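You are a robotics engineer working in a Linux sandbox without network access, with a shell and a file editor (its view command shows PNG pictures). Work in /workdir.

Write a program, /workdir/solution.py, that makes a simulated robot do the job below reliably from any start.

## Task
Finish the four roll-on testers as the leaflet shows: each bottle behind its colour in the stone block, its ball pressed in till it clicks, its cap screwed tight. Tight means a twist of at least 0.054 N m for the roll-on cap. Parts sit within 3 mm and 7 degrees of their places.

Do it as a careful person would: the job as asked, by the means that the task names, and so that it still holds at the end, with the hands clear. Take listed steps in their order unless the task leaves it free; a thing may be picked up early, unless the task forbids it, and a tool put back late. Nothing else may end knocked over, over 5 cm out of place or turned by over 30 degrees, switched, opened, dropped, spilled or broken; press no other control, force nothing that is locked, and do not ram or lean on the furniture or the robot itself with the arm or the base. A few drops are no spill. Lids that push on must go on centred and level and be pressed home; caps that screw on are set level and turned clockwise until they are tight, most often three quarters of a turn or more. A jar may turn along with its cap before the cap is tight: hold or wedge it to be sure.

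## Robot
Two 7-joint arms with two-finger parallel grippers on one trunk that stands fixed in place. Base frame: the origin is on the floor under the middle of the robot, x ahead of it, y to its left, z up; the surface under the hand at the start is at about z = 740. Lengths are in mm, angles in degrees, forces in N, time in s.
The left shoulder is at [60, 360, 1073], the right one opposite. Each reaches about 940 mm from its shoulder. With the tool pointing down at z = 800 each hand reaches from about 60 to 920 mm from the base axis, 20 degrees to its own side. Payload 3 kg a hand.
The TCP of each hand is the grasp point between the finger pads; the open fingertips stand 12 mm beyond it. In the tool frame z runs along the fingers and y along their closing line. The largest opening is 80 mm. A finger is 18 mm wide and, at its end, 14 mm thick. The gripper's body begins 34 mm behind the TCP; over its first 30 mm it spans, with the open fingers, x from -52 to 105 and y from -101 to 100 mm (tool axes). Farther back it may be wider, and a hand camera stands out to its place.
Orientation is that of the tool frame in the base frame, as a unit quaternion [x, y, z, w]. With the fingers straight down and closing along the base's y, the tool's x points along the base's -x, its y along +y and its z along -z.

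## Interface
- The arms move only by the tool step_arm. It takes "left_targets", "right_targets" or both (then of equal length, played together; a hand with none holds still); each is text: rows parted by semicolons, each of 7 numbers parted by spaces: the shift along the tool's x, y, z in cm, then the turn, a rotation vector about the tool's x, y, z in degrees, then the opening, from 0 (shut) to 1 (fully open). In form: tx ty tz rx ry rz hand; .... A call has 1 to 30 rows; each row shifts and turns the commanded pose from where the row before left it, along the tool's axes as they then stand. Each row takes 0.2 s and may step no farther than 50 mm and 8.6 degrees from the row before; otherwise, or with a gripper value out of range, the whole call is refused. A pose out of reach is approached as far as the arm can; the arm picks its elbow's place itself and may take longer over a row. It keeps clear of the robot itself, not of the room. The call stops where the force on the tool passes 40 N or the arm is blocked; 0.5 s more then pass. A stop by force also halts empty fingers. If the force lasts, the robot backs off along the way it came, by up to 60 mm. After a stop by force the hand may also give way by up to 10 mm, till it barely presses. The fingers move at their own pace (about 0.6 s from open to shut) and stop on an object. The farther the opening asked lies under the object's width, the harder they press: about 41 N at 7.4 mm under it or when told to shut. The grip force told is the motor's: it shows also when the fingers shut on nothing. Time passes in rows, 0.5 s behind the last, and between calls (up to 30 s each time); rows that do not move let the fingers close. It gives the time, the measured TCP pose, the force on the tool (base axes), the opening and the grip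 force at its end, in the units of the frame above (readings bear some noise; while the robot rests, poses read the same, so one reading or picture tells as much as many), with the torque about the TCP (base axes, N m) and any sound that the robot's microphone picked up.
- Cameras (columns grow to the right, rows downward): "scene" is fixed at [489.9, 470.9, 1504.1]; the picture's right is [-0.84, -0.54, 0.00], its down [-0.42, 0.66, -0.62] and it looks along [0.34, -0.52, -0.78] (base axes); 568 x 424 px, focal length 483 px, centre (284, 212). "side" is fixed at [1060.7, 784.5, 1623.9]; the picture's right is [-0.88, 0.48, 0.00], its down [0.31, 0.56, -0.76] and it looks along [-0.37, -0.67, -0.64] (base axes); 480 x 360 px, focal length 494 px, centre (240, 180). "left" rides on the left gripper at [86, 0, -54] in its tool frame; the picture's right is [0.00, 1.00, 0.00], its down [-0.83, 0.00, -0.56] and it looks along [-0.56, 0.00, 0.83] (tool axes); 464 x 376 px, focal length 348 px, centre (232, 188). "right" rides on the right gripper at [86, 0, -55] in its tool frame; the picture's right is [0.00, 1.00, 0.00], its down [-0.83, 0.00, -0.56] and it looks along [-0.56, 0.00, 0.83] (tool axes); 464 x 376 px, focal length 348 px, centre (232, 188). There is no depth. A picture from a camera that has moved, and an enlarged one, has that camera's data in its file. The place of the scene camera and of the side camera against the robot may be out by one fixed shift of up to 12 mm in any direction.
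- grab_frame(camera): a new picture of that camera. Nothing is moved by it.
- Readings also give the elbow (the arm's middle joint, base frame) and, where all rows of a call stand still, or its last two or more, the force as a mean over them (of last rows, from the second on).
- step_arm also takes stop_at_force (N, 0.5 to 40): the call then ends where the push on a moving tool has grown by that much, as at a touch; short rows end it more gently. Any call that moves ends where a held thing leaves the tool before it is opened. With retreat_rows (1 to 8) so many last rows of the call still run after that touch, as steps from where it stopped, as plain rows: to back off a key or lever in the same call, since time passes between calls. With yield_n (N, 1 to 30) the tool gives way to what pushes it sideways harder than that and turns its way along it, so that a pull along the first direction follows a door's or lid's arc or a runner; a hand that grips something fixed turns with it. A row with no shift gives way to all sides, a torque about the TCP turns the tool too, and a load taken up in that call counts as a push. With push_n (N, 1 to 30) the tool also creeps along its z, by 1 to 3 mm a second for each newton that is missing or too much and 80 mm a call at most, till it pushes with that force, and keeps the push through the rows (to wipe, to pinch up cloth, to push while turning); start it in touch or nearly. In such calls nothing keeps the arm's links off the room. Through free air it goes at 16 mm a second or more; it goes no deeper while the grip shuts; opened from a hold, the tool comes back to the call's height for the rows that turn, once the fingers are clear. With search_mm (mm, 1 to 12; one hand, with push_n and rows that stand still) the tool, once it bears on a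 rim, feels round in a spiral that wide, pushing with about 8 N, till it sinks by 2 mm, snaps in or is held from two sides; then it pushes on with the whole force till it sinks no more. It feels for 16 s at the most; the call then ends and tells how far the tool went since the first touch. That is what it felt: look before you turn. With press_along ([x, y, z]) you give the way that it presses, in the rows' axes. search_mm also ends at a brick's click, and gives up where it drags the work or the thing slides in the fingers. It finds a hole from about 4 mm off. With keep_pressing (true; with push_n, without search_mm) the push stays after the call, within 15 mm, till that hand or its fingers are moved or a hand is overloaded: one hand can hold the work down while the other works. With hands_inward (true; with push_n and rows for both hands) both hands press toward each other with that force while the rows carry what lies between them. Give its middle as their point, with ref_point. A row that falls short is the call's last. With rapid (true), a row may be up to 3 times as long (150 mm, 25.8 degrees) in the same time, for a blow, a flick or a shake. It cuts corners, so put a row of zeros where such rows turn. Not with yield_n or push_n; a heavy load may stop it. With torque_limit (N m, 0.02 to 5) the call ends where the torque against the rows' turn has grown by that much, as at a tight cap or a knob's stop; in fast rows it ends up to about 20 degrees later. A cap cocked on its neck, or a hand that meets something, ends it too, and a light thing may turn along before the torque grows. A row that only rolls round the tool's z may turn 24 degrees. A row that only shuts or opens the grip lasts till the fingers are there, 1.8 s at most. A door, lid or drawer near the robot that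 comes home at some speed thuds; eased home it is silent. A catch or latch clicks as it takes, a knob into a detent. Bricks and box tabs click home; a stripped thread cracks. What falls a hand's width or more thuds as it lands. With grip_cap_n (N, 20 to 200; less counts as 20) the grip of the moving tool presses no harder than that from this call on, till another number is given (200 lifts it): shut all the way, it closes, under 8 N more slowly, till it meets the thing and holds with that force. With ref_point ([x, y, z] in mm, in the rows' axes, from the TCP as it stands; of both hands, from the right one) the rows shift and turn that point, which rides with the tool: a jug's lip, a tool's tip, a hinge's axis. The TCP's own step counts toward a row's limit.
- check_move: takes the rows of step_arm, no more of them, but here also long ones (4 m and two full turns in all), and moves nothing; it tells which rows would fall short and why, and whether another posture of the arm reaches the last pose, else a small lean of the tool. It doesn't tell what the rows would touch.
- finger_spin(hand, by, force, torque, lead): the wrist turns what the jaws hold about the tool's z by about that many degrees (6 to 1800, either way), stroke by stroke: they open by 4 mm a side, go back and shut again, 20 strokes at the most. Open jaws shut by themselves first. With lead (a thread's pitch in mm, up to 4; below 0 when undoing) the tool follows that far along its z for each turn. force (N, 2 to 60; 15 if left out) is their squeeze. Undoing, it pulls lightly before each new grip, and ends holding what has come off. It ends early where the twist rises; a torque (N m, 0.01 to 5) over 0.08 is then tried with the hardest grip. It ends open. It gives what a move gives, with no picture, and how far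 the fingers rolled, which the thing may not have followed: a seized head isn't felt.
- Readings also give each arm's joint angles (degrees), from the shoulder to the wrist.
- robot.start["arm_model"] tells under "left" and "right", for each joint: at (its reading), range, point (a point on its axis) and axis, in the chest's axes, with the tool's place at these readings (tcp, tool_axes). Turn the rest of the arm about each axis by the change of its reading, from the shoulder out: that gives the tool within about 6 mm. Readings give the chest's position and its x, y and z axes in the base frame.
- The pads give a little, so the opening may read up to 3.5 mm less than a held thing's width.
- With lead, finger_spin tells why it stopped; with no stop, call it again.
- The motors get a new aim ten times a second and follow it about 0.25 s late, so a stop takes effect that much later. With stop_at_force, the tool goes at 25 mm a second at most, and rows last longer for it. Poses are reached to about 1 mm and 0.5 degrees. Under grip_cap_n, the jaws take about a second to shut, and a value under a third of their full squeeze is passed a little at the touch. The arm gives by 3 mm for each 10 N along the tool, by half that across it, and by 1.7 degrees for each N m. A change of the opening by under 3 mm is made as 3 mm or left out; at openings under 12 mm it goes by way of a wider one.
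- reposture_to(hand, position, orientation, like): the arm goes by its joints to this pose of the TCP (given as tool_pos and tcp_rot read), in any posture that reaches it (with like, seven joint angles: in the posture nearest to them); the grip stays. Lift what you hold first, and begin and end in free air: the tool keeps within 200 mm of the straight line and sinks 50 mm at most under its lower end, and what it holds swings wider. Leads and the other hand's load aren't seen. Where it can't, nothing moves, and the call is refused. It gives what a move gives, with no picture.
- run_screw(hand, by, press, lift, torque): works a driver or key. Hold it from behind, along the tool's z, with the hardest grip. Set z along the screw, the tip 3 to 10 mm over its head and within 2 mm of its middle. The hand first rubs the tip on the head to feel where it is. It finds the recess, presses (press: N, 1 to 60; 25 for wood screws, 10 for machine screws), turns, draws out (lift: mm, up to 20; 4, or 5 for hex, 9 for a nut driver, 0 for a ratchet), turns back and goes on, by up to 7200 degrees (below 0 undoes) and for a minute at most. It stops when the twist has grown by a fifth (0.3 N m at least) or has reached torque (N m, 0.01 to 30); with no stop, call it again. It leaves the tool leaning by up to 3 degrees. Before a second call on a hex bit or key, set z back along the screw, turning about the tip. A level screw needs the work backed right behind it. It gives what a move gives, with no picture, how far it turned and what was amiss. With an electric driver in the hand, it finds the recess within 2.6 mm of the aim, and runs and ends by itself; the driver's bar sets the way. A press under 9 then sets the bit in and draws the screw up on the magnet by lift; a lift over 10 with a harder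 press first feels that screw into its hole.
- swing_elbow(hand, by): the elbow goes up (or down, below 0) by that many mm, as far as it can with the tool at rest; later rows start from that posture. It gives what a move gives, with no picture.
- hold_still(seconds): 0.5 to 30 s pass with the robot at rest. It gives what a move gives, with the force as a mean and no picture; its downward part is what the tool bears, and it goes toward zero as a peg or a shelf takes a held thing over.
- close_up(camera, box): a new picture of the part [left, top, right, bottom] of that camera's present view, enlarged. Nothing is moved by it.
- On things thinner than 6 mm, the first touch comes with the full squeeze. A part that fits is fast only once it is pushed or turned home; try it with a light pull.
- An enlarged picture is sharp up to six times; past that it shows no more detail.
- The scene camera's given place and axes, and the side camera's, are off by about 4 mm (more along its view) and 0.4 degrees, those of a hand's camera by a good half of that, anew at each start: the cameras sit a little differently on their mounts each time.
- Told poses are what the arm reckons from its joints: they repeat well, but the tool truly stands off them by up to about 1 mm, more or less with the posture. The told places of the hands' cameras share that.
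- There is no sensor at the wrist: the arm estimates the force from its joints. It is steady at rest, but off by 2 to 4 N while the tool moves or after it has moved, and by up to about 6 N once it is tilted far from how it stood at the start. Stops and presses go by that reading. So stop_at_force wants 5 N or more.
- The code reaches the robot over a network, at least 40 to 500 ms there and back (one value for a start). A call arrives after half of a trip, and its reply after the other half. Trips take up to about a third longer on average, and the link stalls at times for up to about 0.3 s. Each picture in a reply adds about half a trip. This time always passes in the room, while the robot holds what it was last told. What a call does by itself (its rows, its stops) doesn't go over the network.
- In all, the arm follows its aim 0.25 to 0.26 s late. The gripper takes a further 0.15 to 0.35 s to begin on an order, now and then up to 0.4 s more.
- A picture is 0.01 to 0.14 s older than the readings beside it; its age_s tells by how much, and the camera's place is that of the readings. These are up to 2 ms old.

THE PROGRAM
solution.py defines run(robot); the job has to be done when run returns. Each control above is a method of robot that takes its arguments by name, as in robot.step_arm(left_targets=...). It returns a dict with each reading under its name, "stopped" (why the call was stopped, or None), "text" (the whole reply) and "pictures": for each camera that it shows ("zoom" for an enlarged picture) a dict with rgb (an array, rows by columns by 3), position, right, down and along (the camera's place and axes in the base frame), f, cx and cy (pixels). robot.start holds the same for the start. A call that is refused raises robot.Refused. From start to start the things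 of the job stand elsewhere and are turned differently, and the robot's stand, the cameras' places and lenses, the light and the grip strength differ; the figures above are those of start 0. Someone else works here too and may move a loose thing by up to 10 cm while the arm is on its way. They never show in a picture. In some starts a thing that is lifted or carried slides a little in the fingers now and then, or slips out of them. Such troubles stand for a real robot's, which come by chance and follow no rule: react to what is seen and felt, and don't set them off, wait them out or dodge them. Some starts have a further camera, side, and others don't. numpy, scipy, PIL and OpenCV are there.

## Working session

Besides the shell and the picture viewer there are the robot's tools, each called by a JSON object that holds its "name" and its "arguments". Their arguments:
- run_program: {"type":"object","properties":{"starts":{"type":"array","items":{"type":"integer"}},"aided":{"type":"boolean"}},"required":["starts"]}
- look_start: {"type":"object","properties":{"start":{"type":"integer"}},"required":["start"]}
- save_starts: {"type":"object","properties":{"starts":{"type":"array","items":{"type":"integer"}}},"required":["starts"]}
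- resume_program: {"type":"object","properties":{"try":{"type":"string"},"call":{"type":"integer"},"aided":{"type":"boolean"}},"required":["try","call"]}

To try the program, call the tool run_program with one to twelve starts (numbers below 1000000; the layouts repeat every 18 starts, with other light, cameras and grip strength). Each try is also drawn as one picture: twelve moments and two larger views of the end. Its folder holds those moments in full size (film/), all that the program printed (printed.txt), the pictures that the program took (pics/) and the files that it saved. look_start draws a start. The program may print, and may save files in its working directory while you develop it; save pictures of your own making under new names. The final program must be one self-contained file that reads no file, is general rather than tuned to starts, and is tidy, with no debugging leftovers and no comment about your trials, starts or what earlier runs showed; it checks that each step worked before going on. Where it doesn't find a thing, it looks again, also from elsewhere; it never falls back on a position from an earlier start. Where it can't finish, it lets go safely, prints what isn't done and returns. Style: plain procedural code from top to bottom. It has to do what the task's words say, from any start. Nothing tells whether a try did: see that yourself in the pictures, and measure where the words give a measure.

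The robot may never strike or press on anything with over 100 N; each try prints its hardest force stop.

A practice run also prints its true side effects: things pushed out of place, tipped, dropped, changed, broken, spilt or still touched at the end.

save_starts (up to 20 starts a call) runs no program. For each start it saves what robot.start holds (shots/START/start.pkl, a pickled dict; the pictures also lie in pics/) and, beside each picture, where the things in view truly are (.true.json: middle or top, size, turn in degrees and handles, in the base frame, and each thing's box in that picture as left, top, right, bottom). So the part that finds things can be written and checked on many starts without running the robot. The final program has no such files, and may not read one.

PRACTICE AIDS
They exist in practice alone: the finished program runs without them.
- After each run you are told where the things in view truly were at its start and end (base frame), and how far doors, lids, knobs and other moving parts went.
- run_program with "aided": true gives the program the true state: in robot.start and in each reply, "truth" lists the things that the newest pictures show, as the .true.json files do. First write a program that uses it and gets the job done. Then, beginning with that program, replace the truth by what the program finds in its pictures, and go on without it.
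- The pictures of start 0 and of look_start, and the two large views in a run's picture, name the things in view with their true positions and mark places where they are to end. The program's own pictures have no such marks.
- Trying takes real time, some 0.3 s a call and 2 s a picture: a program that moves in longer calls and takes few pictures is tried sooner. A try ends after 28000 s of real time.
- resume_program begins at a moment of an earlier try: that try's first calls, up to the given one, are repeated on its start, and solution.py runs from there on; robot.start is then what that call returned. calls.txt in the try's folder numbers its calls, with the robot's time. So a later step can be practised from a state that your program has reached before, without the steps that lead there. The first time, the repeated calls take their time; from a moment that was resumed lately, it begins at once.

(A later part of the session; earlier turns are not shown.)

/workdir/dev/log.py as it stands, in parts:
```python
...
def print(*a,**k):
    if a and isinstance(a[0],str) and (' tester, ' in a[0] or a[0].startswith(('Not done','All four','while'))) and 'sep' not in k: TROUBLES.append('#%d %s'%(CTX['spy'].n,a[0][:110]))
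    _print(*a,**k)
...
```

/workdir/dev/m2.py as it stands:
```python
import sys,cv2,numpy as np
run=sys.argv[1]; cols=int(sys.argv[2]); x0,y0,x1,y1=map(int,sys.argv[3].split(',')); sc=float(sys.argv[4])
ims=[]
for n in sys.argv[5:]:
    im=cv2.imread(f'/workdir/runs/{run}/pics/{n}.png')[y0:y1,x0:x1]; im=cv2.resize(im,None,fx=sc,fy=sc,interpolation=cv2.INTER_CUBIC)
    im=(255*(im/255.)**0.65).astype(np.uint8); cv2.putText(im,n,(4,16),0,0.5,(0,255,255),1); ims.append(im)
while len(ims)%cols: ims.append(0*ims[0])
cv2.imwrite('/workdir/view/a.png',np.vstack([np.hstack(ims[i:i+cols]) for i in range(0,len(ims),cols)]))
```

View /workdir/view/a.png

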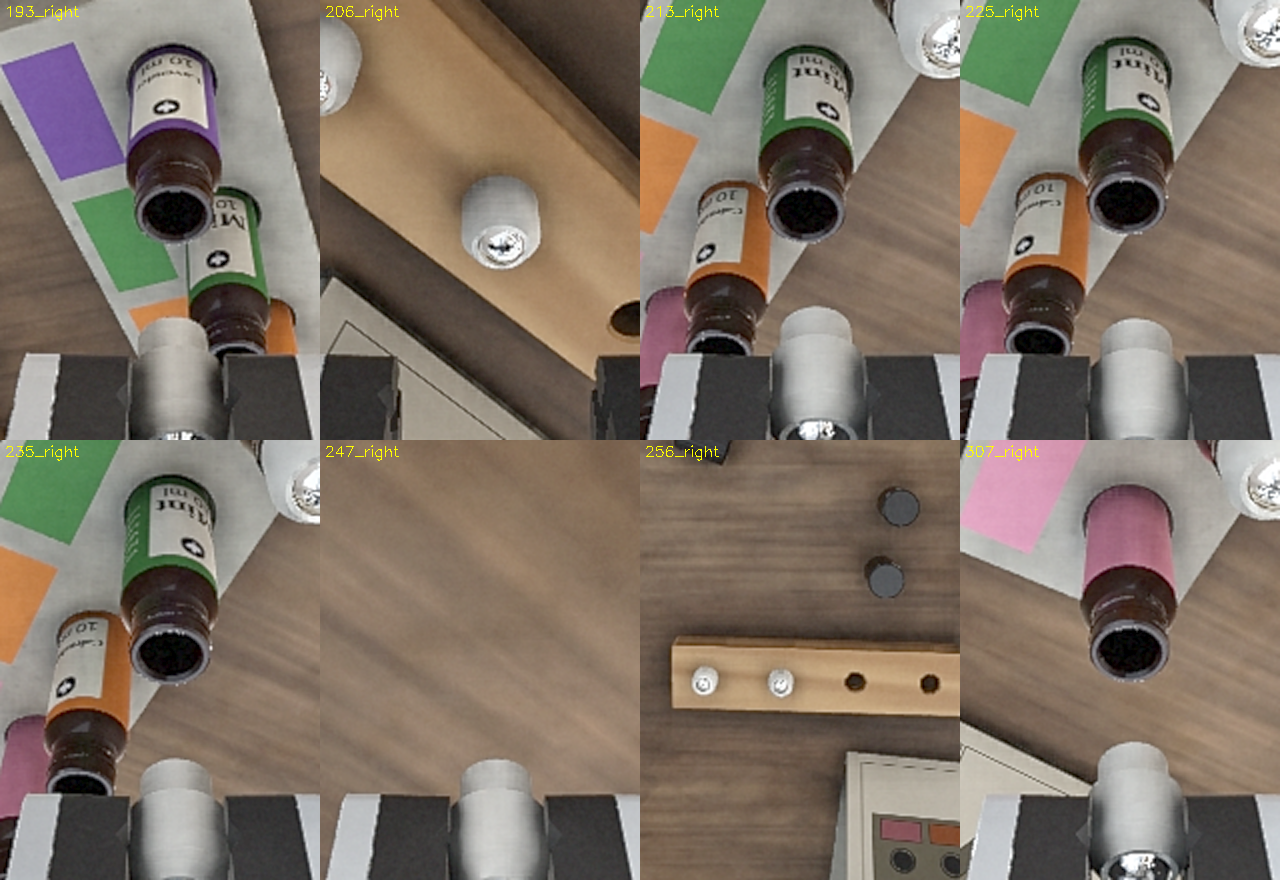

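{"name": "run_program", "arguments": {"starts": [44,45,46,47,48,49,50,51,52,53]}}

```text
start 44: the program ran to its end; ended at 1031 s after 598 calls; force stops 0; side effects: none; picture: runs/045_start44/film.png
truly, at the start (base frame, mm): stone tester block middle [642.0, 87.0, 754.0], turned -142.0 degrees; lavender roll-on bottle middle [621.0, 245.0, 775.0], turned -167.0 degrees; mint roll-on bottle middle [688.0, 224.0, 775.0], turned 177.0 degrees; calendula roll-on bottle middle [578.0, 226.0, 775.0], turned -66.0 degrees; rose roll-on bottle middle [746.0, 213.0, 775.0], turned -63.0 degrees; roller ball middle [734.0, -144.0, 765.0], turned -90.0 degrees; roll-on cap middle [577.0, -65.0, 754.0], turned -127.0 degrees; roller ball middle [734.0, -189.0, 765.0], turned -90.0 degrees; roll-on cap middle [573.0, -159.0, 754.0], turned -87.0 degrees; roller ball middle [733.0, -234.0, 765.0], turned -90.0 degrees; roll-on cap middle [517.0, -46.0, 750.0], turned -21.0 degrees; roller ball middle [733.0, -279.0, 765.0], turned -90.0 degrees; roll-on cap middle [615.0, -166.0, 754.0], turned -83.0 degrees; roller ball holder middle [733.0, -212.0, 751.0], turned -90.0 degrees
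truly, at the end (base frame, mm): stone tester block middle [641.0, 87.0, 754.0], turned -141.0 degrees; lavender roll-on bottle middle [701.0, 123.0, 785.0], turned -1.0 degrees; mint roll-on bottle middle [665.0, 94.0, 785.0], turned 118.0 degrees; calendula roll-on bottle middle [629.0, 66.0, 785.0], turned -156.0 degrees; rose roll-on bottle middle [593.0, 37.0, 785.0], turned -167.0 degrees; roll-on cap middle [701.0, 123.0, 824.0], turned 160.0 degrees; roll-on cap middle [629.0, 66.0, 824.0], turned 153.0 degrees; roll-on cap middle [593.0, 37.0, 824.0], turned 88.0 degrees; roll-on cap middle [665.0, 94.0, 824.0], turned 158.0 degrees; sage spray bottle middle [580.0, 561.0, 786.0], turned -90.0 degrees; nettle dropper bottle middle [646.0, 561.0, 791.0], turned -112.0 degrees
All four testers are finished.

start 45: the program ran to its end; ended at 1079 s after 558 calls; force stops 0; side effects: none; picture: runs/045_start45/film.png
truly, at the start (base frame, mm): stone tester block middle [652.0, 71.0, 754.0], turned -77.0 degrees; lavender roll-on bottle middle [640.0, 234.0, 775.0], turned -124.0 degrees; mint roll-on bottle middle [725.0, 216.0, 775.0], turned -133.0 degrees; calendula roll-on bottle middle [520.0, 117.0, 775.0], turned -80.0 degrees; rose roll-on bottle middle [754.0, 298.0, 775.0], turned 130.0 degrees; roller ball middle [709.0, -97.0, 765.0], turned -103.0 degrees; roll-on cap middle [512.0, -50.0, 754.0], turned -126.0 degrees; roller ball middle [699.0, -140.0, 765.0], turned -103.0 degrees; roll-on cap middle [565.0, -59.0, 754.0], turned -71.0 degrees; roller ball middle [689.0, -184.0, 765.0], turned -103.0 degrees; roll-on cap middle [471.0, -126.0, 754.0], turned -93.0 degrees; roller ball middle [678.0, -228.0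, 765.0], turned -103.0 degrees; roll-on cap middle [486.0, -206.0, 754.0], turned -110.0 degrees; roller ball holder middle [694.0, -162.0, 751.0], turned -103.0 degrees
truly, at the end (base frame, mm): stone tester block middle [652.0, 71.0, 754.0], turned -77.0 degrees; lavender roll-on bottle middle [646.0, 141.0, 785.0], turned 109.0 degrees; mint roll-on bottle middle [657.0, 97.0, 785.0], turned 101.0 degrees; calendula roll-on bottle middle [666.0, 51.0, 785.0], turned 161.0 degrees; rose roll-on bottle middle [677.0, 7.0, 785.0], turned 10.0 degrees; roll-on cap middle [657.0, 97.0, 824.0], turned 121.0 degrees; roll-on cap middle [646.0, 141.0, 824.0], turned 146.0 degrees; roll-on cap middle [666.0, 51.0, 824.0], turned 163.0 degrees; roll-on cap middle [677.0, 7.0, 824.0], turned 161.0 degrees; sage spray bottle middle [530.0, 561.0, 786.0], turned -90.0 degrees; nettle dropper bottle middle [596.0, 561.0, 791.0], turned -112.0 degrees; cayenne pill bottle middle [530.0, 627.0, 775.0], turned -101.0 degrees; ginger pill bottle middle [662.0, 561.0, 775.0], turned -79.0 degrees; hawthorn spray bottle middle [596.0, 627.0, 786.0], turned -68.0 degrees
All four testers are finished.

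start 46: the program ran to its end; ended at 1156 s after 663 calls; force stops 0; side effects: none; picture: runs/045_start46/film.png
truly, at the start (base frame, mm): stone tester block middle [538.0, 113.0, 754.0], turned -154.0 degrees; lavender roll-on bottle middle [669.0, 325.0, 775.0], turned -128.0 degrees; mint roll-on bottle middle [708.0, 135.0, 775.0], turned -112.0 degrees; calendula roll-on bottle middle [677.0, 94.0, 775.0], turned -85.0 degrees; rose roll-on bottle middle [566.0, 271.0, 775.0], turned -30.0 degrees; roller ball middle [699.0, -65.0, 765.0], turned -68.0 degrees; roll-on cap middle [603.0, 11.0, 754.0], turned -77.0 degrees; roller ball middle [716.0, -107.0, 765.0], turned -68.0 degrees; roll-on cap middle [626.0, -123.0, 754.0], turned -101.0 degrees; roller ball middle [733.0, -149.0, 765.0], turned -68.0 degrees; roll-on cap middle [462.0, -118.0, 754.0], turned -112.0 degrees; roller ball middle [750.0, -190.0, 765.0], turned -68.0 degrees; roll-on cap middle [642.0, -200.0, 750.0], turned -67.0 degrees; roller ball holder middle [725.0, -128.0, 751.0], turned -68.0 degrees; juniper spray bottle middle [728.0, 561.0, 786.0], turned -101.0 degrees
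truly, at the end (base frame, mm): stone tester block middle [538.0, 113.0, 754.0], turned -154.0 degrees; lavender roll-on bottle middle [604.0, 134.0, 785.0], turned 103.0 degrees; mint roll-on bottle middle [562.0, 114.0, 785.0], turned 118.0 degrees; calendula roll-on bottle middle [521.0, 94.0, 785.0], turned 163.0 degrees; rose roll-on bottle middle [479.0, 74.0, 785.0], turned -129.0 degrees; roller ball middle [604.0, 134.0, 823.0], turned -166.0 degrees; roll-on cap middle [604.0, 134.0, 824.0], turned -145.0 degrees; roller ball middle [562.0, 114.0, 823.0], turned 148.0 degrees; roll-on cap middle [562.0, 114.0, 824.0], turned 146.0 degrees; roller ball middle [521.0, 94.0, 823.0], turned 150.0 degrees; roll-on cap middle [521.0, 94.0, 824.0], turned 121.0 degrees; roller ball middle [479.0, 74.0, 823.0], turned -180.0 degrees; roll-on cap middle [479.0, 74.0, 824.0], turned 82.0 degrees
pink tester, cap: the cap does not go into its place
All four testers are finished.

start 47: the program ran to its end; ended at 1161 s after 639 calls; force stops 0; side effects: none; picture: runs/045_start47/film.png
truly, at the start (base frame, mm): stone tester block middle [566.0, 32.0, 754.0], turned 160.0 degrees; lavender roll-on bottle middle [543.0, 160.0, 775.0], turned 10.0 degrees; mint roll-on bottle middle [633.0, 232.0, 775.0], turned -70.0 degrees; calendula roll-on bottle middle [712.0, 214.0, 775.0], turned -65.0 degrees; rose roll-on bottle middle [588.0, 227.0, 775.0], turned -84.0 degrees; roller ball middle [680.0, -162.0, 765.0], turned -78.0 degrees; roll-on cap middle [515.0, -85.0, 754.0], turned -63.0 degrees; roller ball middle [689.0, -206.0, 765.0], turned -78.0 degrees; roll-on cap middle [615.0, -211.0, 754.0], turned -103.0 degrees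; roller ball middle [698.0, -250.0, 765.0], turned -78.0 degrees; roll-on cap middle [579.0, -84.0, 754.0], turned -120.0 degrees; roller ball middle [707.0, -294.0, 765.0], turned -78.0 degrees; roll-on cap middle [575.0, -149.0, 754.0], turned -84.0 degrees; roller ball holder middle [694.0, -228.0, 751.0], turned -78.0 degrees; roll-on tester leaflet middle [905.0, 66.0, 873.0], turned -100.0 degrees
truly, at the end (base frame, mm): stone tester block middle [567.0, 32.0, 754.0], turned 160.0 degrees; lavender roll-on bottle middle [627.0, -2.0, 785.0], turned -160.0 degrees; mint roll-on bottle middle [584.0, 15.0, 785.0], turned 116.0 degrees; calendula roll-on bottle middle [541.0, 30.0, 785.0], turned 98.0 degrees; rose roll-on bottle middle [498.0, 47.0, 785.0], turned 84.0 degrees; roll-on cap middle [584.0, 15.0, 824.0], turned 94.0 degrees; roll-on cap middle [498.0, 47.0, 824.0], turned 65.0 degrees; roll-on cap middle [627.0, -2.0, 824.0], turned 73.0 degrees; roll-on cap middle [541.0, 30.0, 824.0], turned 78.0 degrees; roller ball holder middle [694.0, -228.0, 751.0], turned -78.0 degrees
All four testers are finished.

start 48: the program ran to its end; ended at 1081 s after 589 calls; force stops 0; side effects: none; picture: runs/045_start48/film.png
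truly, at the start (base frame, mm): stone tester block middle [695.0, 102.0, 754.0], turned -4.0 degrees; lavender roll-on bottle middle [615.0, 245.0, 775.0], turned -108.0 degrees; mint roll-on bottle middle [725.0, 223.0, 775.0], turned -119.0 degrees; calendula roll-on bottle middle [621.0, 202.0, 775.0], turned -46.0 degrees; rose roll-on bottle middle [742.0, 305.0, 775.0], turned -70.0 degrees; roller ball middle [784.0, -142.0, 765.0], turned -121.0 degrees; roll-on cap middle [691.0, -30.0, 750.0], turned -9.0 degrees; roller ball middle [761.0, -181.0, 765.0], turned -121.0 degrees; roll-on cap middle [539.0, -62.0, 754.0], turned -65.0 degrees; roller ball middle [738.0, -220.0, 765.0], turned -121.0 degrees; roll-on cap middle [601.0, -84.0, 754.0], turned -126.0 degrees; roller ball middle [715.0, -258.0, 765.0], turned -121.0 degrees; roll-on cap middle [438.0, -79.0, 754.0], turned -112.0 degrees; roller ball holder middle [749.0, -200.0, 751.0], turned -121.0 degrees; sage spray bottle middle [530.0, 561.0, 786.0], turned -90.0 degrees; nettle dropper bottle middle [596.0, 561.0, 791.0], turned -112.0 degrees
truly, at the end (base frame, mm): stone tester block middle [695.0, 102.0, 754.0], turned -4.0 degrees; lavender roll-on bottle middle [627.0, 118.0, 785.0], turned 130.0 degrees; mint roll-on bottle middle [672.0, 115.0, 785.0], turned 62.0 degrees; calendula roll-on bottle middle [719.0, 111.0, 785.0], turned -163.0 degrees; rose roll-on bottle middle [765.0, 108.0, 785.0], turned 158.0 degrees; roll-on cap middle [765.0, 108.0, 824.0], turned 132.0 degrees; roll-on cap middle [627.0, 118.0, 824.0], turned 173.0 degrees; roll-on cap middle [672.0, 115.0, 824.0], turned 114.0 degrees; roll-on cap middle [719.0, 111.0, 824.0], turned -172.0 degrees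; sage spray bottle middle [530.0, 561.0, 786.0], turned -90.0 degrees; nettle dropper bottle middle [596.0, 561.0, 791.0], turned -112.0 degrees; cayenne pill bottle middle [530.0, 627.0, 775.0], turned -101.0 degrees; ginger pill bottle middle [662.0, 561.0, 775.0], turned -79.0 degrees; hawthorn spray bottle middle [596.0, 627.0, 786.0], turned -68.0 degrees
All four testers are finished.

start 49: the program ran to its end; ended at 1051 s after 607 calls; force stops 0; side effects: none; picture: runs/045_start49/film.png
truly, at the start (base frame, mm): stone tester block middle [579.0, 18.0, 754.0], turned 40.0 degrees; lavender roll-on bottle middle [585.0, 253.0, 775.0], turned -155.0 degrees; mint roll-on bottle middle [609.0, 154.0, 775.0], turned -121.0 degrees; calendula roll-on bottle middle [635.0, 209.0, 775.0], turned -58.0 degrees; rose roll-on bottle middle [581.0, 309.0, 775.0], turned -14.0 degrees; roller ball middle [733.0, -60.0, 765.0], turned -89.0 degrees; roll-on cap middle [709.0, 0.0, 750.0], turned 37.0 degrees; roller ball middle [734.0, -105.0, 765.0], turned -89.0 degrees; roll-on cap middle [639.0, -204.0, 754.0], turned -57.0 degrees; roller ball middle [735.0, -150.0, 765.0], turned -89.0 degrees; roll-on cap middle [442.0, -30.0, 754.0], turned -129.0 degrees; roller ball middle [736.0, -195.0, 765.0], turned -89.0 degrees; roll-on cap middle [540.0, -197.0, 754.0], turned -115.0 degrees; roller ball holder middle [735.0, -128.0, 751.0], turned -89.0 degrees; sage spray bottle middle [530.0, 561.0, 786.0], turned -90.0 degrees
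truly, at the end (base frame, mm): stone tester block middle [579.0, 18.0, 754.0], turned 40.0 degrees; lavender roll-on bottle middle [519.0, -19.0, 785.0], turned 91.0 degrees; mint roll-on bottle middle [555.0, 11.0, 785.0], turned 117.0 degrees; calendula roll-on bottle middle [589.0, 41.0, 785.0], turned -146.0 degrees; rose roll-on bottle middle [625.0, 71.0, 785.0], turned 144.0 degrees; roller ball middle [519.0, -19.0, 823.0], turned -129.0 degrees; roll-on cap middle [625.0, 71.0, 824.0], turned -148.0 degrees; roller ball middle [555.0, 11.0, 823.0], turned 134.0 degrees; roll-on cap middle [589.0, 41.0, 824.0], turned -129.0 degrees; roller ball middle [589.0, 41.0, 823.0], turned 124.0 degrees; roll-on cap middle [519.0, -19.0, 824.0], turned 116.0 degrees; roller ball middle [625.0, 71.0, 823.0], turned 53.0 degrees; roll-on cap middle [555.0, 11.0, 824.0], turned 169.0 degrees; sage spray bottle middle [530.0, 561.0, 786.0], turned -90.0 degrees; nettle dropper bottle middle [596.0, 561.0, 791.0], turned -112.0 degrees; cayenne pill bottle middle [530.0, 627.0, 775.0], turned -101.0 degrees
All four testers are finished.

start 50: the program ran to its end; ended at 1213 s after 620 calls; force stops 0; side effects: none; picture: runs/045_start50/film.png
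truly, at the start (base frame, mm): stone tester block middle [739.0, 43.0, 754.0], turned 168.0 degrees; lavender roll-on bottle middle [539.0, 129.0, 775.0], turned 157.0 degrees; mint roll-on bottle middle [733.0, 148.0, 775.0], turned -115.0 degrees; calendula roll-on bottle middle [737.0, 190.0, 775.0], turned -68.0 degrees; rose roll-on bottle middle [709.0, 246.0, 775.0], turned -77.0 degrees; roller ball middle [810.0, -201.0, 765.0], turned -101.0 degrees; roll-on cap middle [722.0, -73.0, 750.0], turned -36.0 degrees; roller ball middle [802.0, -246.0, 765.0], turned -101.0 degrees; roll-on cap middle [795.0, -128.0, 754.0], turned -68.0 degrees; roller ball middle [793.0, -290.0, 765.0], turned -101.0 degrees; roll-on cap middle [597.0, -61.0, 754.0], turned -78.0 degrees; roller ball middle [784.0, -334.0, 765.0], turned -101.0 degrees; roll-on cap middle [602.0, -115.0, 754.0], turned -113.0 degrees; roller ball holder middle [797.0, -268.0, 751.0], turned -101.0 degrees
truly, at the end (base frame, mm): stone tester block middle [739.0, 43.0, 754.0], turned 168.0 degrees; lavender roll-on bottle middle [804.0, 20.0, 785.0], turned 31.0 degrees; mint roll-on bottle middle [759.0, 29.0, 785.0], turned 32.0 degrees; calendula roll-on bottle middle [714.0, 37.0, 785.0], turned -168.0 degrees; rose roll-on bottle middle [669.0, 47.0, 785.0], turned 33.0 degrees; roll-on cap middle [669.0, 47.0, 824.0], turned -81.0 degrees; roll-on cap middle [804.0, 20.0, 824.0], turned 151.0 degrees; roller ball middle [714.0, 37.0, 823.0], turned 97.0 degrees; roll-on cap middle [759.0, 29.0, 824.0], turned 114.0 degrees; roller ball middle [669.0, 47.0, 823.0], turned 7.0 degrees; roll-on cap middle [714.0, 37.0, 824.0], turned 116.0 degrees
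All four testers are finished.

start 51: the program ran to its end; ended at 1178 s after 617 calls; force stops 0; side effects: none; picture: runs/045_start51/film.png
truly, at the start (base frame, mm): stone tester block middle [635.0, 52.0, 754.0], turned -17.0 degrees; lavender roll-on bottle middle [575.0, 294.0, 775.0], turned -137.0 degrees; mint roll-on bottle middle [560.0, 249.0, 775.0], turned -175.0 degrees; calendula roll-on bottle middle [467.0, 79.0, 775.0], turned -70.0 degrees; rose roll-on bottle middle [786.0, 308.0, 775.0], turned 41.0 degrees; roller ball middle [701.0, -87.0, 765.0], turned -78.0 degrees; roll-on cap middle [517.0, -85.0, 750.0], turned -18.0 degrees; roller ball middle [710.0, -131.0, 765.0], turned -78.0 degrees; roll-on cap middle [498.0, -153.0, 750.0], turned 160.0 degrees; roller ball middle [719.0, -175.0, 765.0], turned -78.0 degrees; roll-on cap middle [571.0, -124.0, 750.0], turned -88.0 degrees; roller ball middle [728.0, -219.0, 765.0], turned -78.0 degrees; roll-on cap middle [618.0, -208.0, 754.0], turned -72.0 degrees; roller ball holder middle [715.0, -153.0, 751.0], turned -78.0 degrees; sage spray bottle middle [530.0, 561.0, 786.0], turned -90.0 degrees; nettle dropper bottle middle [596.0, 561.0, 791.0], turned -112.0 degrees
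truly, at the end (base frame, mm): stone tester block middle [635.0, 52.0, 754.0], turned -17.0 degrees; lavender roll-on bottle middle [571.0, 81.0, 785.0], turned 139.0 degrees; mint roll-on bottle middle [616.0, 68.0, 785.0], turned 53.0 degrees; calendula roll-on bottle middle [660.0, 55.0, 785.0], turned 165.0 degrees; rose roll-on bottle middle [704.0, 42.0, 785.0], turned -77.0 degrees; roller ball middle [571.0, 81.0, 823.0], turned 108.0 degrees; roll-on cap middle [616.0, 68.0, 824.0], turned -136.0 degrees; roller ball middle [616.0, 68.0, 823.0], turned 91.0 degrees; roll-on cap middle [704.0, 42.0, 824.0], turned 180.0 degrees; roller ball middle [660.0, 55.0, 823.0], turned 97.0 degrees; roll-on cap middle [660.0, 55.0, 824.0], turned 80.0 degrees; roller ball middle [704.0, 42.0, 823.0], turned 163.0 degrees; roll-on cap middle [571.0, 81.0, 824.0], turned 160.0 degrees; sage spray bottle middle [530.0, 561.0, 786.0], turned -90.0 degrees; nettle dropper bottle middle [596.0, 561.0, 791.0], turned -112.0 degrees; cayenne pill bottle middle [530.0, 627.0, 775.0], turned -101.0 degrees
All four testers are finished.

start 52: the program ran to its end; ended at 1143 s after 675 calls; force stops 0; side effects: none; picture: runs/045_start52/film.png
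truly, at the start (base frame, mm): stone tester block middle [636.0, 21.0, 754.0], turned -123.0 degrees; lavender roll-on bottle middle [731.0, 177.0, 775.0], turned 44.0 degrees; mint roll-on bottle middle [739.0, 228.0, 775.0], turned -79.0 degrees; calendula roll-on bottle middle [533.0, 173.0, 775.0], turned 138.0 degrees; rose roll-on bottle middle [671.0, 235.0, 775.0], turned -63.0 degrees; roller ball middle [693.0, -136.0, 765.0], turned -78.0 degrees; roll-on cap middle [523.0, -95.0, 754.0], turned -75.0 degrees; roller ball middle [702.0, -180.0, 765.0], turned -78.0 degrees; roll-on cap middle [613.0, -213.0, 750.0], turned -142.0 degrees; roller ball middle [711.0, -224.0, 765.0], turned -78.0 degrees; roll-on cap middle [583.0, -122.0, 750.0], turned -101.0 degrees; roller ball middle [721.0, -268.0, 765.0], turned -78.0 degrees; roll-on cap middle [515.0, -226.0, 754.0], turned -71.0 degrees; roller ball holder middle [707.0, -202.0, 751.0], turned -78.0 degrees; roll-on tester leaflet middle [872.0, -59.0, 873.0], turned -87.0 degrees
truly, at the end (base frame, mm): stone tester block middle [636.0, 21.0, 754.0], turned -123.0 degrees; lavender roll-on bottle middle [681.0, 74.0, 785.0], turned -48.0 degrees; mint roll-on bottle middle [656.0, 35.0, 785.0], turned -153.0 degrees; calendula roll-on bottle middle [632.0, -3.0, 785.0], turned 56.0 degrees; rose roll-on bottle middle [606.0, -42.0, 785.0], turned -147.0 degrees; roller ball middle [681.0, 74.0, 823.0], turned 115.0 degrees; roll-on cap middle [681.0, 74.0, 824.0], turned 163.0 degrees; roller ball middle [656.0, 35.0, 823.0], turned -123.0 degrees; roll-on cap middle [606.0, -42.0, 824.0], turned -139.0 degrees; roller ball middle [632.0, -3.0, 823.0], turned -131.0 degrees; roll-on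 cap middle [632.0, -3.0, 824.0], turned 112.0 degrees; roller ball middle [606.0, -42.0, 823.0], turned -176.0 degrees; roll-on cap middle [656.0, 35.0, 824.0], turned 169.0 degrees; roller ball holder middle [707.0, -202.0, 751.0], turned -78.0 degrees
pink tester, cap: the cap is not where it was seen
All four testers are finished.

start 53: the program ran to its end; ended at 1333 s after 665 calls; force stops 0; side effects: none; picture: runs/045_start53/film.png
truly, at the start (base frame, mm): stone tester block middle [606.0, -25.0, 754.0], turned -100.0 degrees; lavender roll-on bottle middle [548.0, 286.0, 775.0], turned 26.0 degrees; mint roll-on bottle middle [543.0, 147.0, 775.0], turned 23.0 degrees; calendula roll-on bottle middle [657.0, 142.0, 775.0], turned -67.0 degrees; rose roll-on bottle middle [700.0, 244.0, 775.0], turned -50.0 degrees; roller ball middle [707.0, -209.0, 765.0], turned -83.0 degrees; roll-on cap middle [474.0, -69.0, 750.0], turned 98.0 degrees; roller ball middle [712.0, -254.0, 765.0], turned -83.0 degrees; roll-on cap middle [505.0, -210.0, 750.0], turned -53.0 degrees; roller ball middle [717.0, -299.0, 765.0], turned -83.0 degrees; roll-on cap middle [457.0, -131.0, 754.0], turned -119.0 degrees; roller ball middle [722.0, -343.0, 765.0], turned -83.0 degrees; roll-on cap middle [592.0, -307.0, 754.0], turned -53.0 degrees; roller ball holder middle [714.0, -276.0, 751.0], turned -83.0 degrees; roll-on tester leaflet middle [892.0, 116.0, 873.0], turned -70.0 degrees; nettle dropper bottle middle [596.0, 511.0, 791.0], turned -112.0 degrees
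truly, at the end (base frame, mm): stone tester block middle [606.0, -25.0, 754.0], turned -101.0 degrees; lavender roll-on bottle middle [628.0, 41.0, 785.0], turned -119.0 degrees; mint roll-on bottle middle [619.0, -4.0, 785.0], turned -126.0 degrees; calendula roll-on bottle middle [611.0, -50.0, 785.0], turned 153.0 degrees; rose roll-on bottle middle [603.0, -95.0, 785.0], turned 118.0 degrees; roller ball middle [628.0, 41.0, 823.0], turned 146.0 degrees; roll-on cap middle [611.0, -50.0, 824.0], turned 162.0 degrees; roller ball middle [619.0, -4.0, 823.0], turned 143.0 degrees; roll-on cap middle [603.0, -95.0, 824.0], turned 134.0 degrees; roll-on cap middle [628.0, 41.0, 824.0], turned 110.0 degrees; roll-on cap middle [619.0, -4.0, 824.0], turned -155.0 degrees; sage spray bottle middle [530.0, 511.0, 786.0], turned -90.0 degrees; nettle dropper bottle middle [596.0, 511.0, 791.0], turned -112.0 degrees; cayenne pill bottle middle [530.0, 577.0, 775.0], turned -101.0 degrees; hawthorn spray bottle middle [596.0, 577.0, 786.0], turned -68.0 degrees; ginger pill bottle middle [662.0, 511.0, 775.0], turned -79.0 degrees
pink tester, cap: the cap does not go into its place
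All four testers are finished.
```

```bash
cd /workdir; for s in 46 53; do ls runs/045_start$s/pics | grep png | tail -42 | sed 's/.png//' | tr '\n' ' '; echo; grep -n 'grab_frame\|close_up' runs/045_start$s/calls.txt | tail -42 | awk '{printf "%s(%s) ", $1,$2}' | sed 's/[0-9]*://g'; echo; done
```

```text
208_right 214_right 225_right 229_right 238_right 248_right 253_right 259_right 269_right 274_left 280_left 292_left 320_left 330_left 343_right 351_right 360_right 417_right 432_right 442_right 448_right 460_right 516_right 533_right 544_left 545_zoom 554_left 565_left 575_left 598_left 604_left 607_left 612_right 617_right 620_right 625_right 626_zoom 632_right 643_right 655_right 701_right 716_right 
177(238.2) 183(247.3) 193(259.9) 196(265.2) 204(276.7) 214(289.0) 218(294.9) 224(304.3) 233(315.7) 237(328.0) 243(337.2) 254(352.9) 279(423.2) 288(446.5) 300(469.7) 307(479.7) 316(492.2) 369(598.3) 384(624.3) 393(639.6) 399(648.4) 410(662.8) 464(768.4) 480(796.5) 490(814.0) 491(814.6) 500(828.9) 510(864.0) 520(898.8) 542(949.8) 547(954.1) 550(956.4) 555(961.4) 560(965.8) 563(968.1) 568(977.8) 569(978.4) 575(987.6) 585(1005.0) 597(1023.8) 641(1117.9) 656(1144.6) 
207_right 210_right 217_right 225_right 229_right 235_right 244_right 247_right 254_right 263_right 266_right 272_right 282_right 308_right 320_right 331_right 332_zoom 338_right 348_right 406_right 421_right 432_right 440_right 451_right 509_right 525_right 540_right 541_zoom 555_right 567_right 579_right 597_right 600_right 604_right 609_left 614_left 617_left 626_left 634_left 647_left 702_left 717_left 
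175(283.8) 178(289.2) 184(299.9) 192(312.7) 195(318.0) 201(328.9) 209(341.7) 212(347.3) 218(358.5) 226(371.2) 229(377.5) 235(387.8) 244(403.2) 267(477.0) 278(504.3) 288(523.3) 289(524.0) 295(535.2) 304(550.1) 358(671.5) 373(702.6) 383(720.3) 391(737.2) 401(756.6) 456(877.6) 472(909.2) 486(931.1) 487(932.0) 499(953.2) 510(995.4) 521(1034.3) 539(1085.0) 542(1087.8) 545(1091.0) 550(1097.8) 555(1103.7) 558(1107.0) 567(1122.8) 575(1140.1) 587(1166.0) 640(1285.8) 655(1317.0) 
```

```bash
cd /workdir/dev; python3 m2.py 045_start46 4 112,60,352,376 1.3 544_left 554_left 565_left 575_left 598_left 625_right 632_right 643_right; cp ../view/a.png ../view/b.png;  python3 m2.py 045_start53 4 112,60,352,376 1.3 540_right 555_right 567_right 579_right 597_right 626_left 634_left 647_left; sed -n '500,545p' ../runs/045_start46/calls.txt | awk '{printf "%s:%s(%s) ", $1,$4,$2}'; echo; sed -n '499,540p' ../runs/045_start53/calls.txt | awk '{printf "%s:%s(%s) ", $1,$4,$2}'
```

```text
500:grab_frame(828.9) 501:step_arm(834.8) 502:step_arm(835.8) 503:step_arm(837.1) 504:step_arm(838.3) 505:step_arm(855.5) 506:step_arm(856.8) 507:step_arm(859.5) 508:step_arm(861.2) 509:step_arm(864.0) 510:grab_frame(864.0) 511:step_arm(869.7) 512:step_arm(870.7) 513:step_arm(872.0) 514:step_arm(873.1) 515:step_arm(890.2) 516:step_arm(891.6) 517:step_arm(894.2) 518:step_arm(895.9) 519:step_arm(898.7) 520:grab_frame(898.8) 521:step_arm(904.7) 522:step_arm(905.7) 523:step_arm(906.7) 524:step_arm(908.0) 525:step_arm(909.0) 526:step_arm(926.2) 527:step_arm(927.6) 528:check_move(928.1) 529:step_arm(930.7) 530:step_arm(931.7) 531:reposture_to(933.1) 532:step_arm(935.7) 533:step_arm(937.6) 534:step_arm(938.6) 535:step_arm(941.1) 536:step_arm(942.6) 537:step_arm(943.7) 538:step_arm(945.2) 539:check_move(945.4) 540:step_arm(947.0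) 541:step_arm(949.8) 542:grab_frame(949.8) 543:check_move(950.1) 544:step_arm(951.1) 545:reposture_to(952.4) 
499:grab_frame(953.2) 500:step_arm(959.5) 501:step_arm(961.0) 502:step_arm(962.3) 503:step_arm(979.8) 504:step_arm(981.4) 505:step_arm(984.3) 506:step_arm(985.5) 507:reposture_to(990.2) 508:step_arm(992.0) 509:step_arm(995.1) 510:grab_frame(995.4) 511:step_arm(1001.7) 512:step_arm(1002.9) 513:step_arm(1004.1) 514:step_arm(1005.8) 515:step_arm(1007.1) 516:step_arm(1024.6) 517:step_arm(1026.2) 518:step_arm(1029.0) 519:step_arm(1031.0) 520:step_arm(1034.0) 521:grab_frame(1034.3) 522:step_arm(1040.6) 523:step_arm(1041.9) 524:step_arm(1043.1) 525:step_arm(1044.7) 526:step_arm(1046.0) 527:step_arm(1063.2) 528:step_arm(1064.9) 529:check_move(1065.5) 530:step_arm(1068.4) 531:step_arm(1072.1) 532:step_arm(1073.4) 533:step_arm(1076.0) 534:step_arm(1077.8) 535:step_arm(1079.2) 536:step_arm(1081.2) 537:check_move(1081.5) 538:step_arm(1084.7) 539:grab_frame(1085.0) 540:check_move(1085.6) 
```

View /workdir/view/b.png

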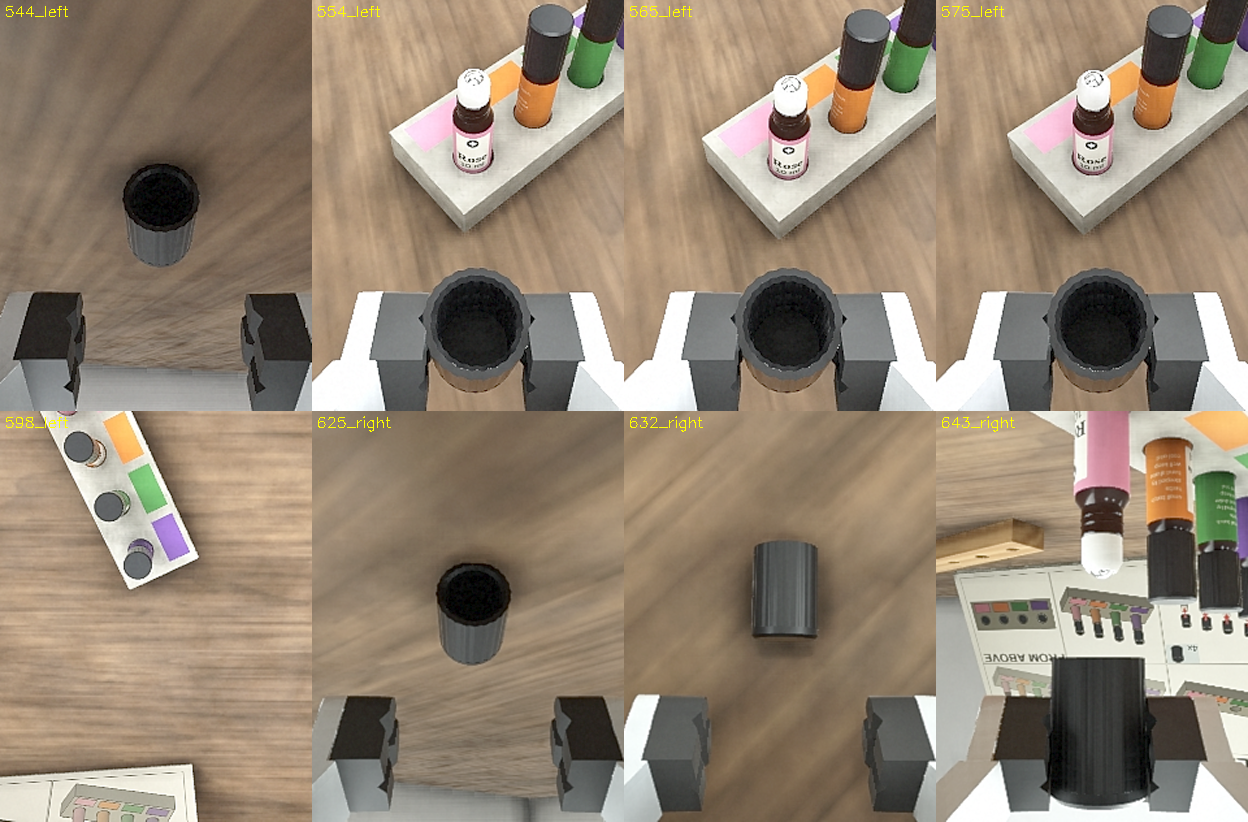

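View /workdir/view/a.png

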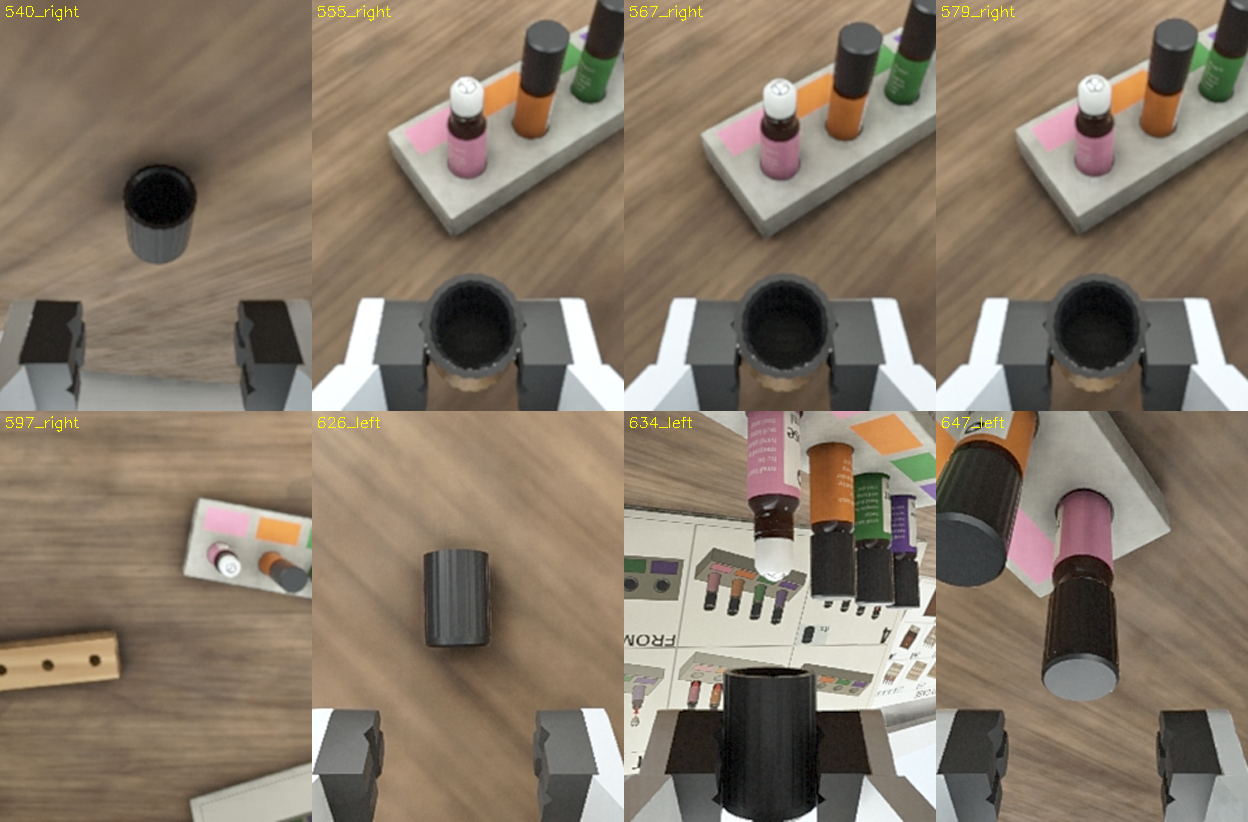

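```bash
cd /workdir/dev; cat tw.py t_rib.py; cat ../runs/045_start46/pics/545_zoom.json; python3 - <<'EOF'
import cv2,numpy as np
ims=[cv2.imread(f'/workdir/runs/{r}') for r in ('045_start46/pics/545_zoom.png','045_start53/pics/541_zoom.png','045_start46/pics/626_zoom.png')]
print([i.shape for i in ims])
cv2.imwrite('/workdir/view/a.png',np.hstack([cv2.resize((255*(i/255.)**0.6).astype(np.uint8),(464,376)) for i in ims]))
EOF
```

```text
NAMES={'lave':'purple','mint':'green','cale':'orange','rose':'pink'}
def true_part(t):
    n=t['name']; c=np.array(t['centre'],float)
    pose=np.array([*c,t['yaw'],-t['tilt']],float)
    if 'roll-on bottle' in n: return dict(kind='bottle',colour=NAMES[n[:4]],pose=pose)
    if n=='roller ball': return dict(kind='ball',colour=None,pose=pose)
    if n=='roll-on cap': return dict(kind='cap',colour=None,pose=pose)
def true_world(T):
    w=dict(table=740.,block=None,holder=None,leaflet=None,loose=[],stacks=[{} for _ in range(4)])
    for t in T:
        n=t['name']; c=np.array(t['centre'],float); p=true_part(t)
        if p:
            if p['kind']=='cap' and p['pose'][2]<760: p['pose'][2]=750.4 if t['tilt']>45 else 754.5
            w['loose'].append(p)
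        elif 'block' in n: w['block']=np.array([*c[:2],768,t['yaw'],0])
        elif 'holder' in n: w['holder']=np.array([*c[:2],762,t['yaw'],0])
        elif 'leaflet' in n: w['leaflet']=np.array([*to_base([*c[:2],740,t['yaw'],0],[0,-96.5,0])[0],t['yaw'],0])
    return w
from t_loc import *
for run in ('013_start20','013_start4','013_start1','011_start0','011_start5'):
    d=data(run); M=pickle.load(open(f'/workdir/runs/{run}/mount.pkl','rb'))
    for e in d['log']:
        if 'P' in e:
            p,q,o=e['tool']; R=Rotation.from_quat(q).as_matrix()@FINGERS_DOWN; e['tool']=np.array([*p,np.degrees(np.arctan2(-R[0,1],R[1,1])),np.degrees(np.arctan2(R[2,0],R[2,2]))]); e['opening']=o
            e['part']=min(true_world(d['things'])['loose'],key=lambda p:apart(p['pose'],e['P'])); e['tag']='zoom'
        if e['tag'] not in('look','zoom') or e['part']['kind']!='cap': continue
        tint=wood_tint([x['pic'] for x in d['log'] if x['hand']==e['hand'] and x['tag'] in 'AB'])
        v=dict(make_view(e['pic'],M[e['hand']],tint,e['tool'],e['opening']),e=e); p=dict(e['part'])
        pose,q=locate(v,p,8) if e['tag']=='look' or 'P' in e else fit(v,dict(p,pose=pose),(1,1,.3,3*lies(p),0),(1,.6))[:2]
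        if q<.4: continue
        r=[rib_run(v,pose)]
        if lies(p): r+=[rib_run(v,fit(v,dict(p,pose=pose+[0,0,0,180,0]),(1,1,.3,3,0),(1,.6))[0])]
        print(run,e['tag'],'lying' if lies(p) else 'up',round(q,2),np.array(r).round(2).tolist())
{"position": [590.8, -82.8, 807.1], "right": [0.9187, 0.395, 0.0025], "down": [0.2013, -0.4736, 0.8574], "along": [0.3399, -0.7872, -0.5145], "f": 1006.0, "cx": 223.3, "cy": 75.2, "age_s": 0.04}[(376, 464, 3), (376, 464, 3), (376, 464, 3)]
```

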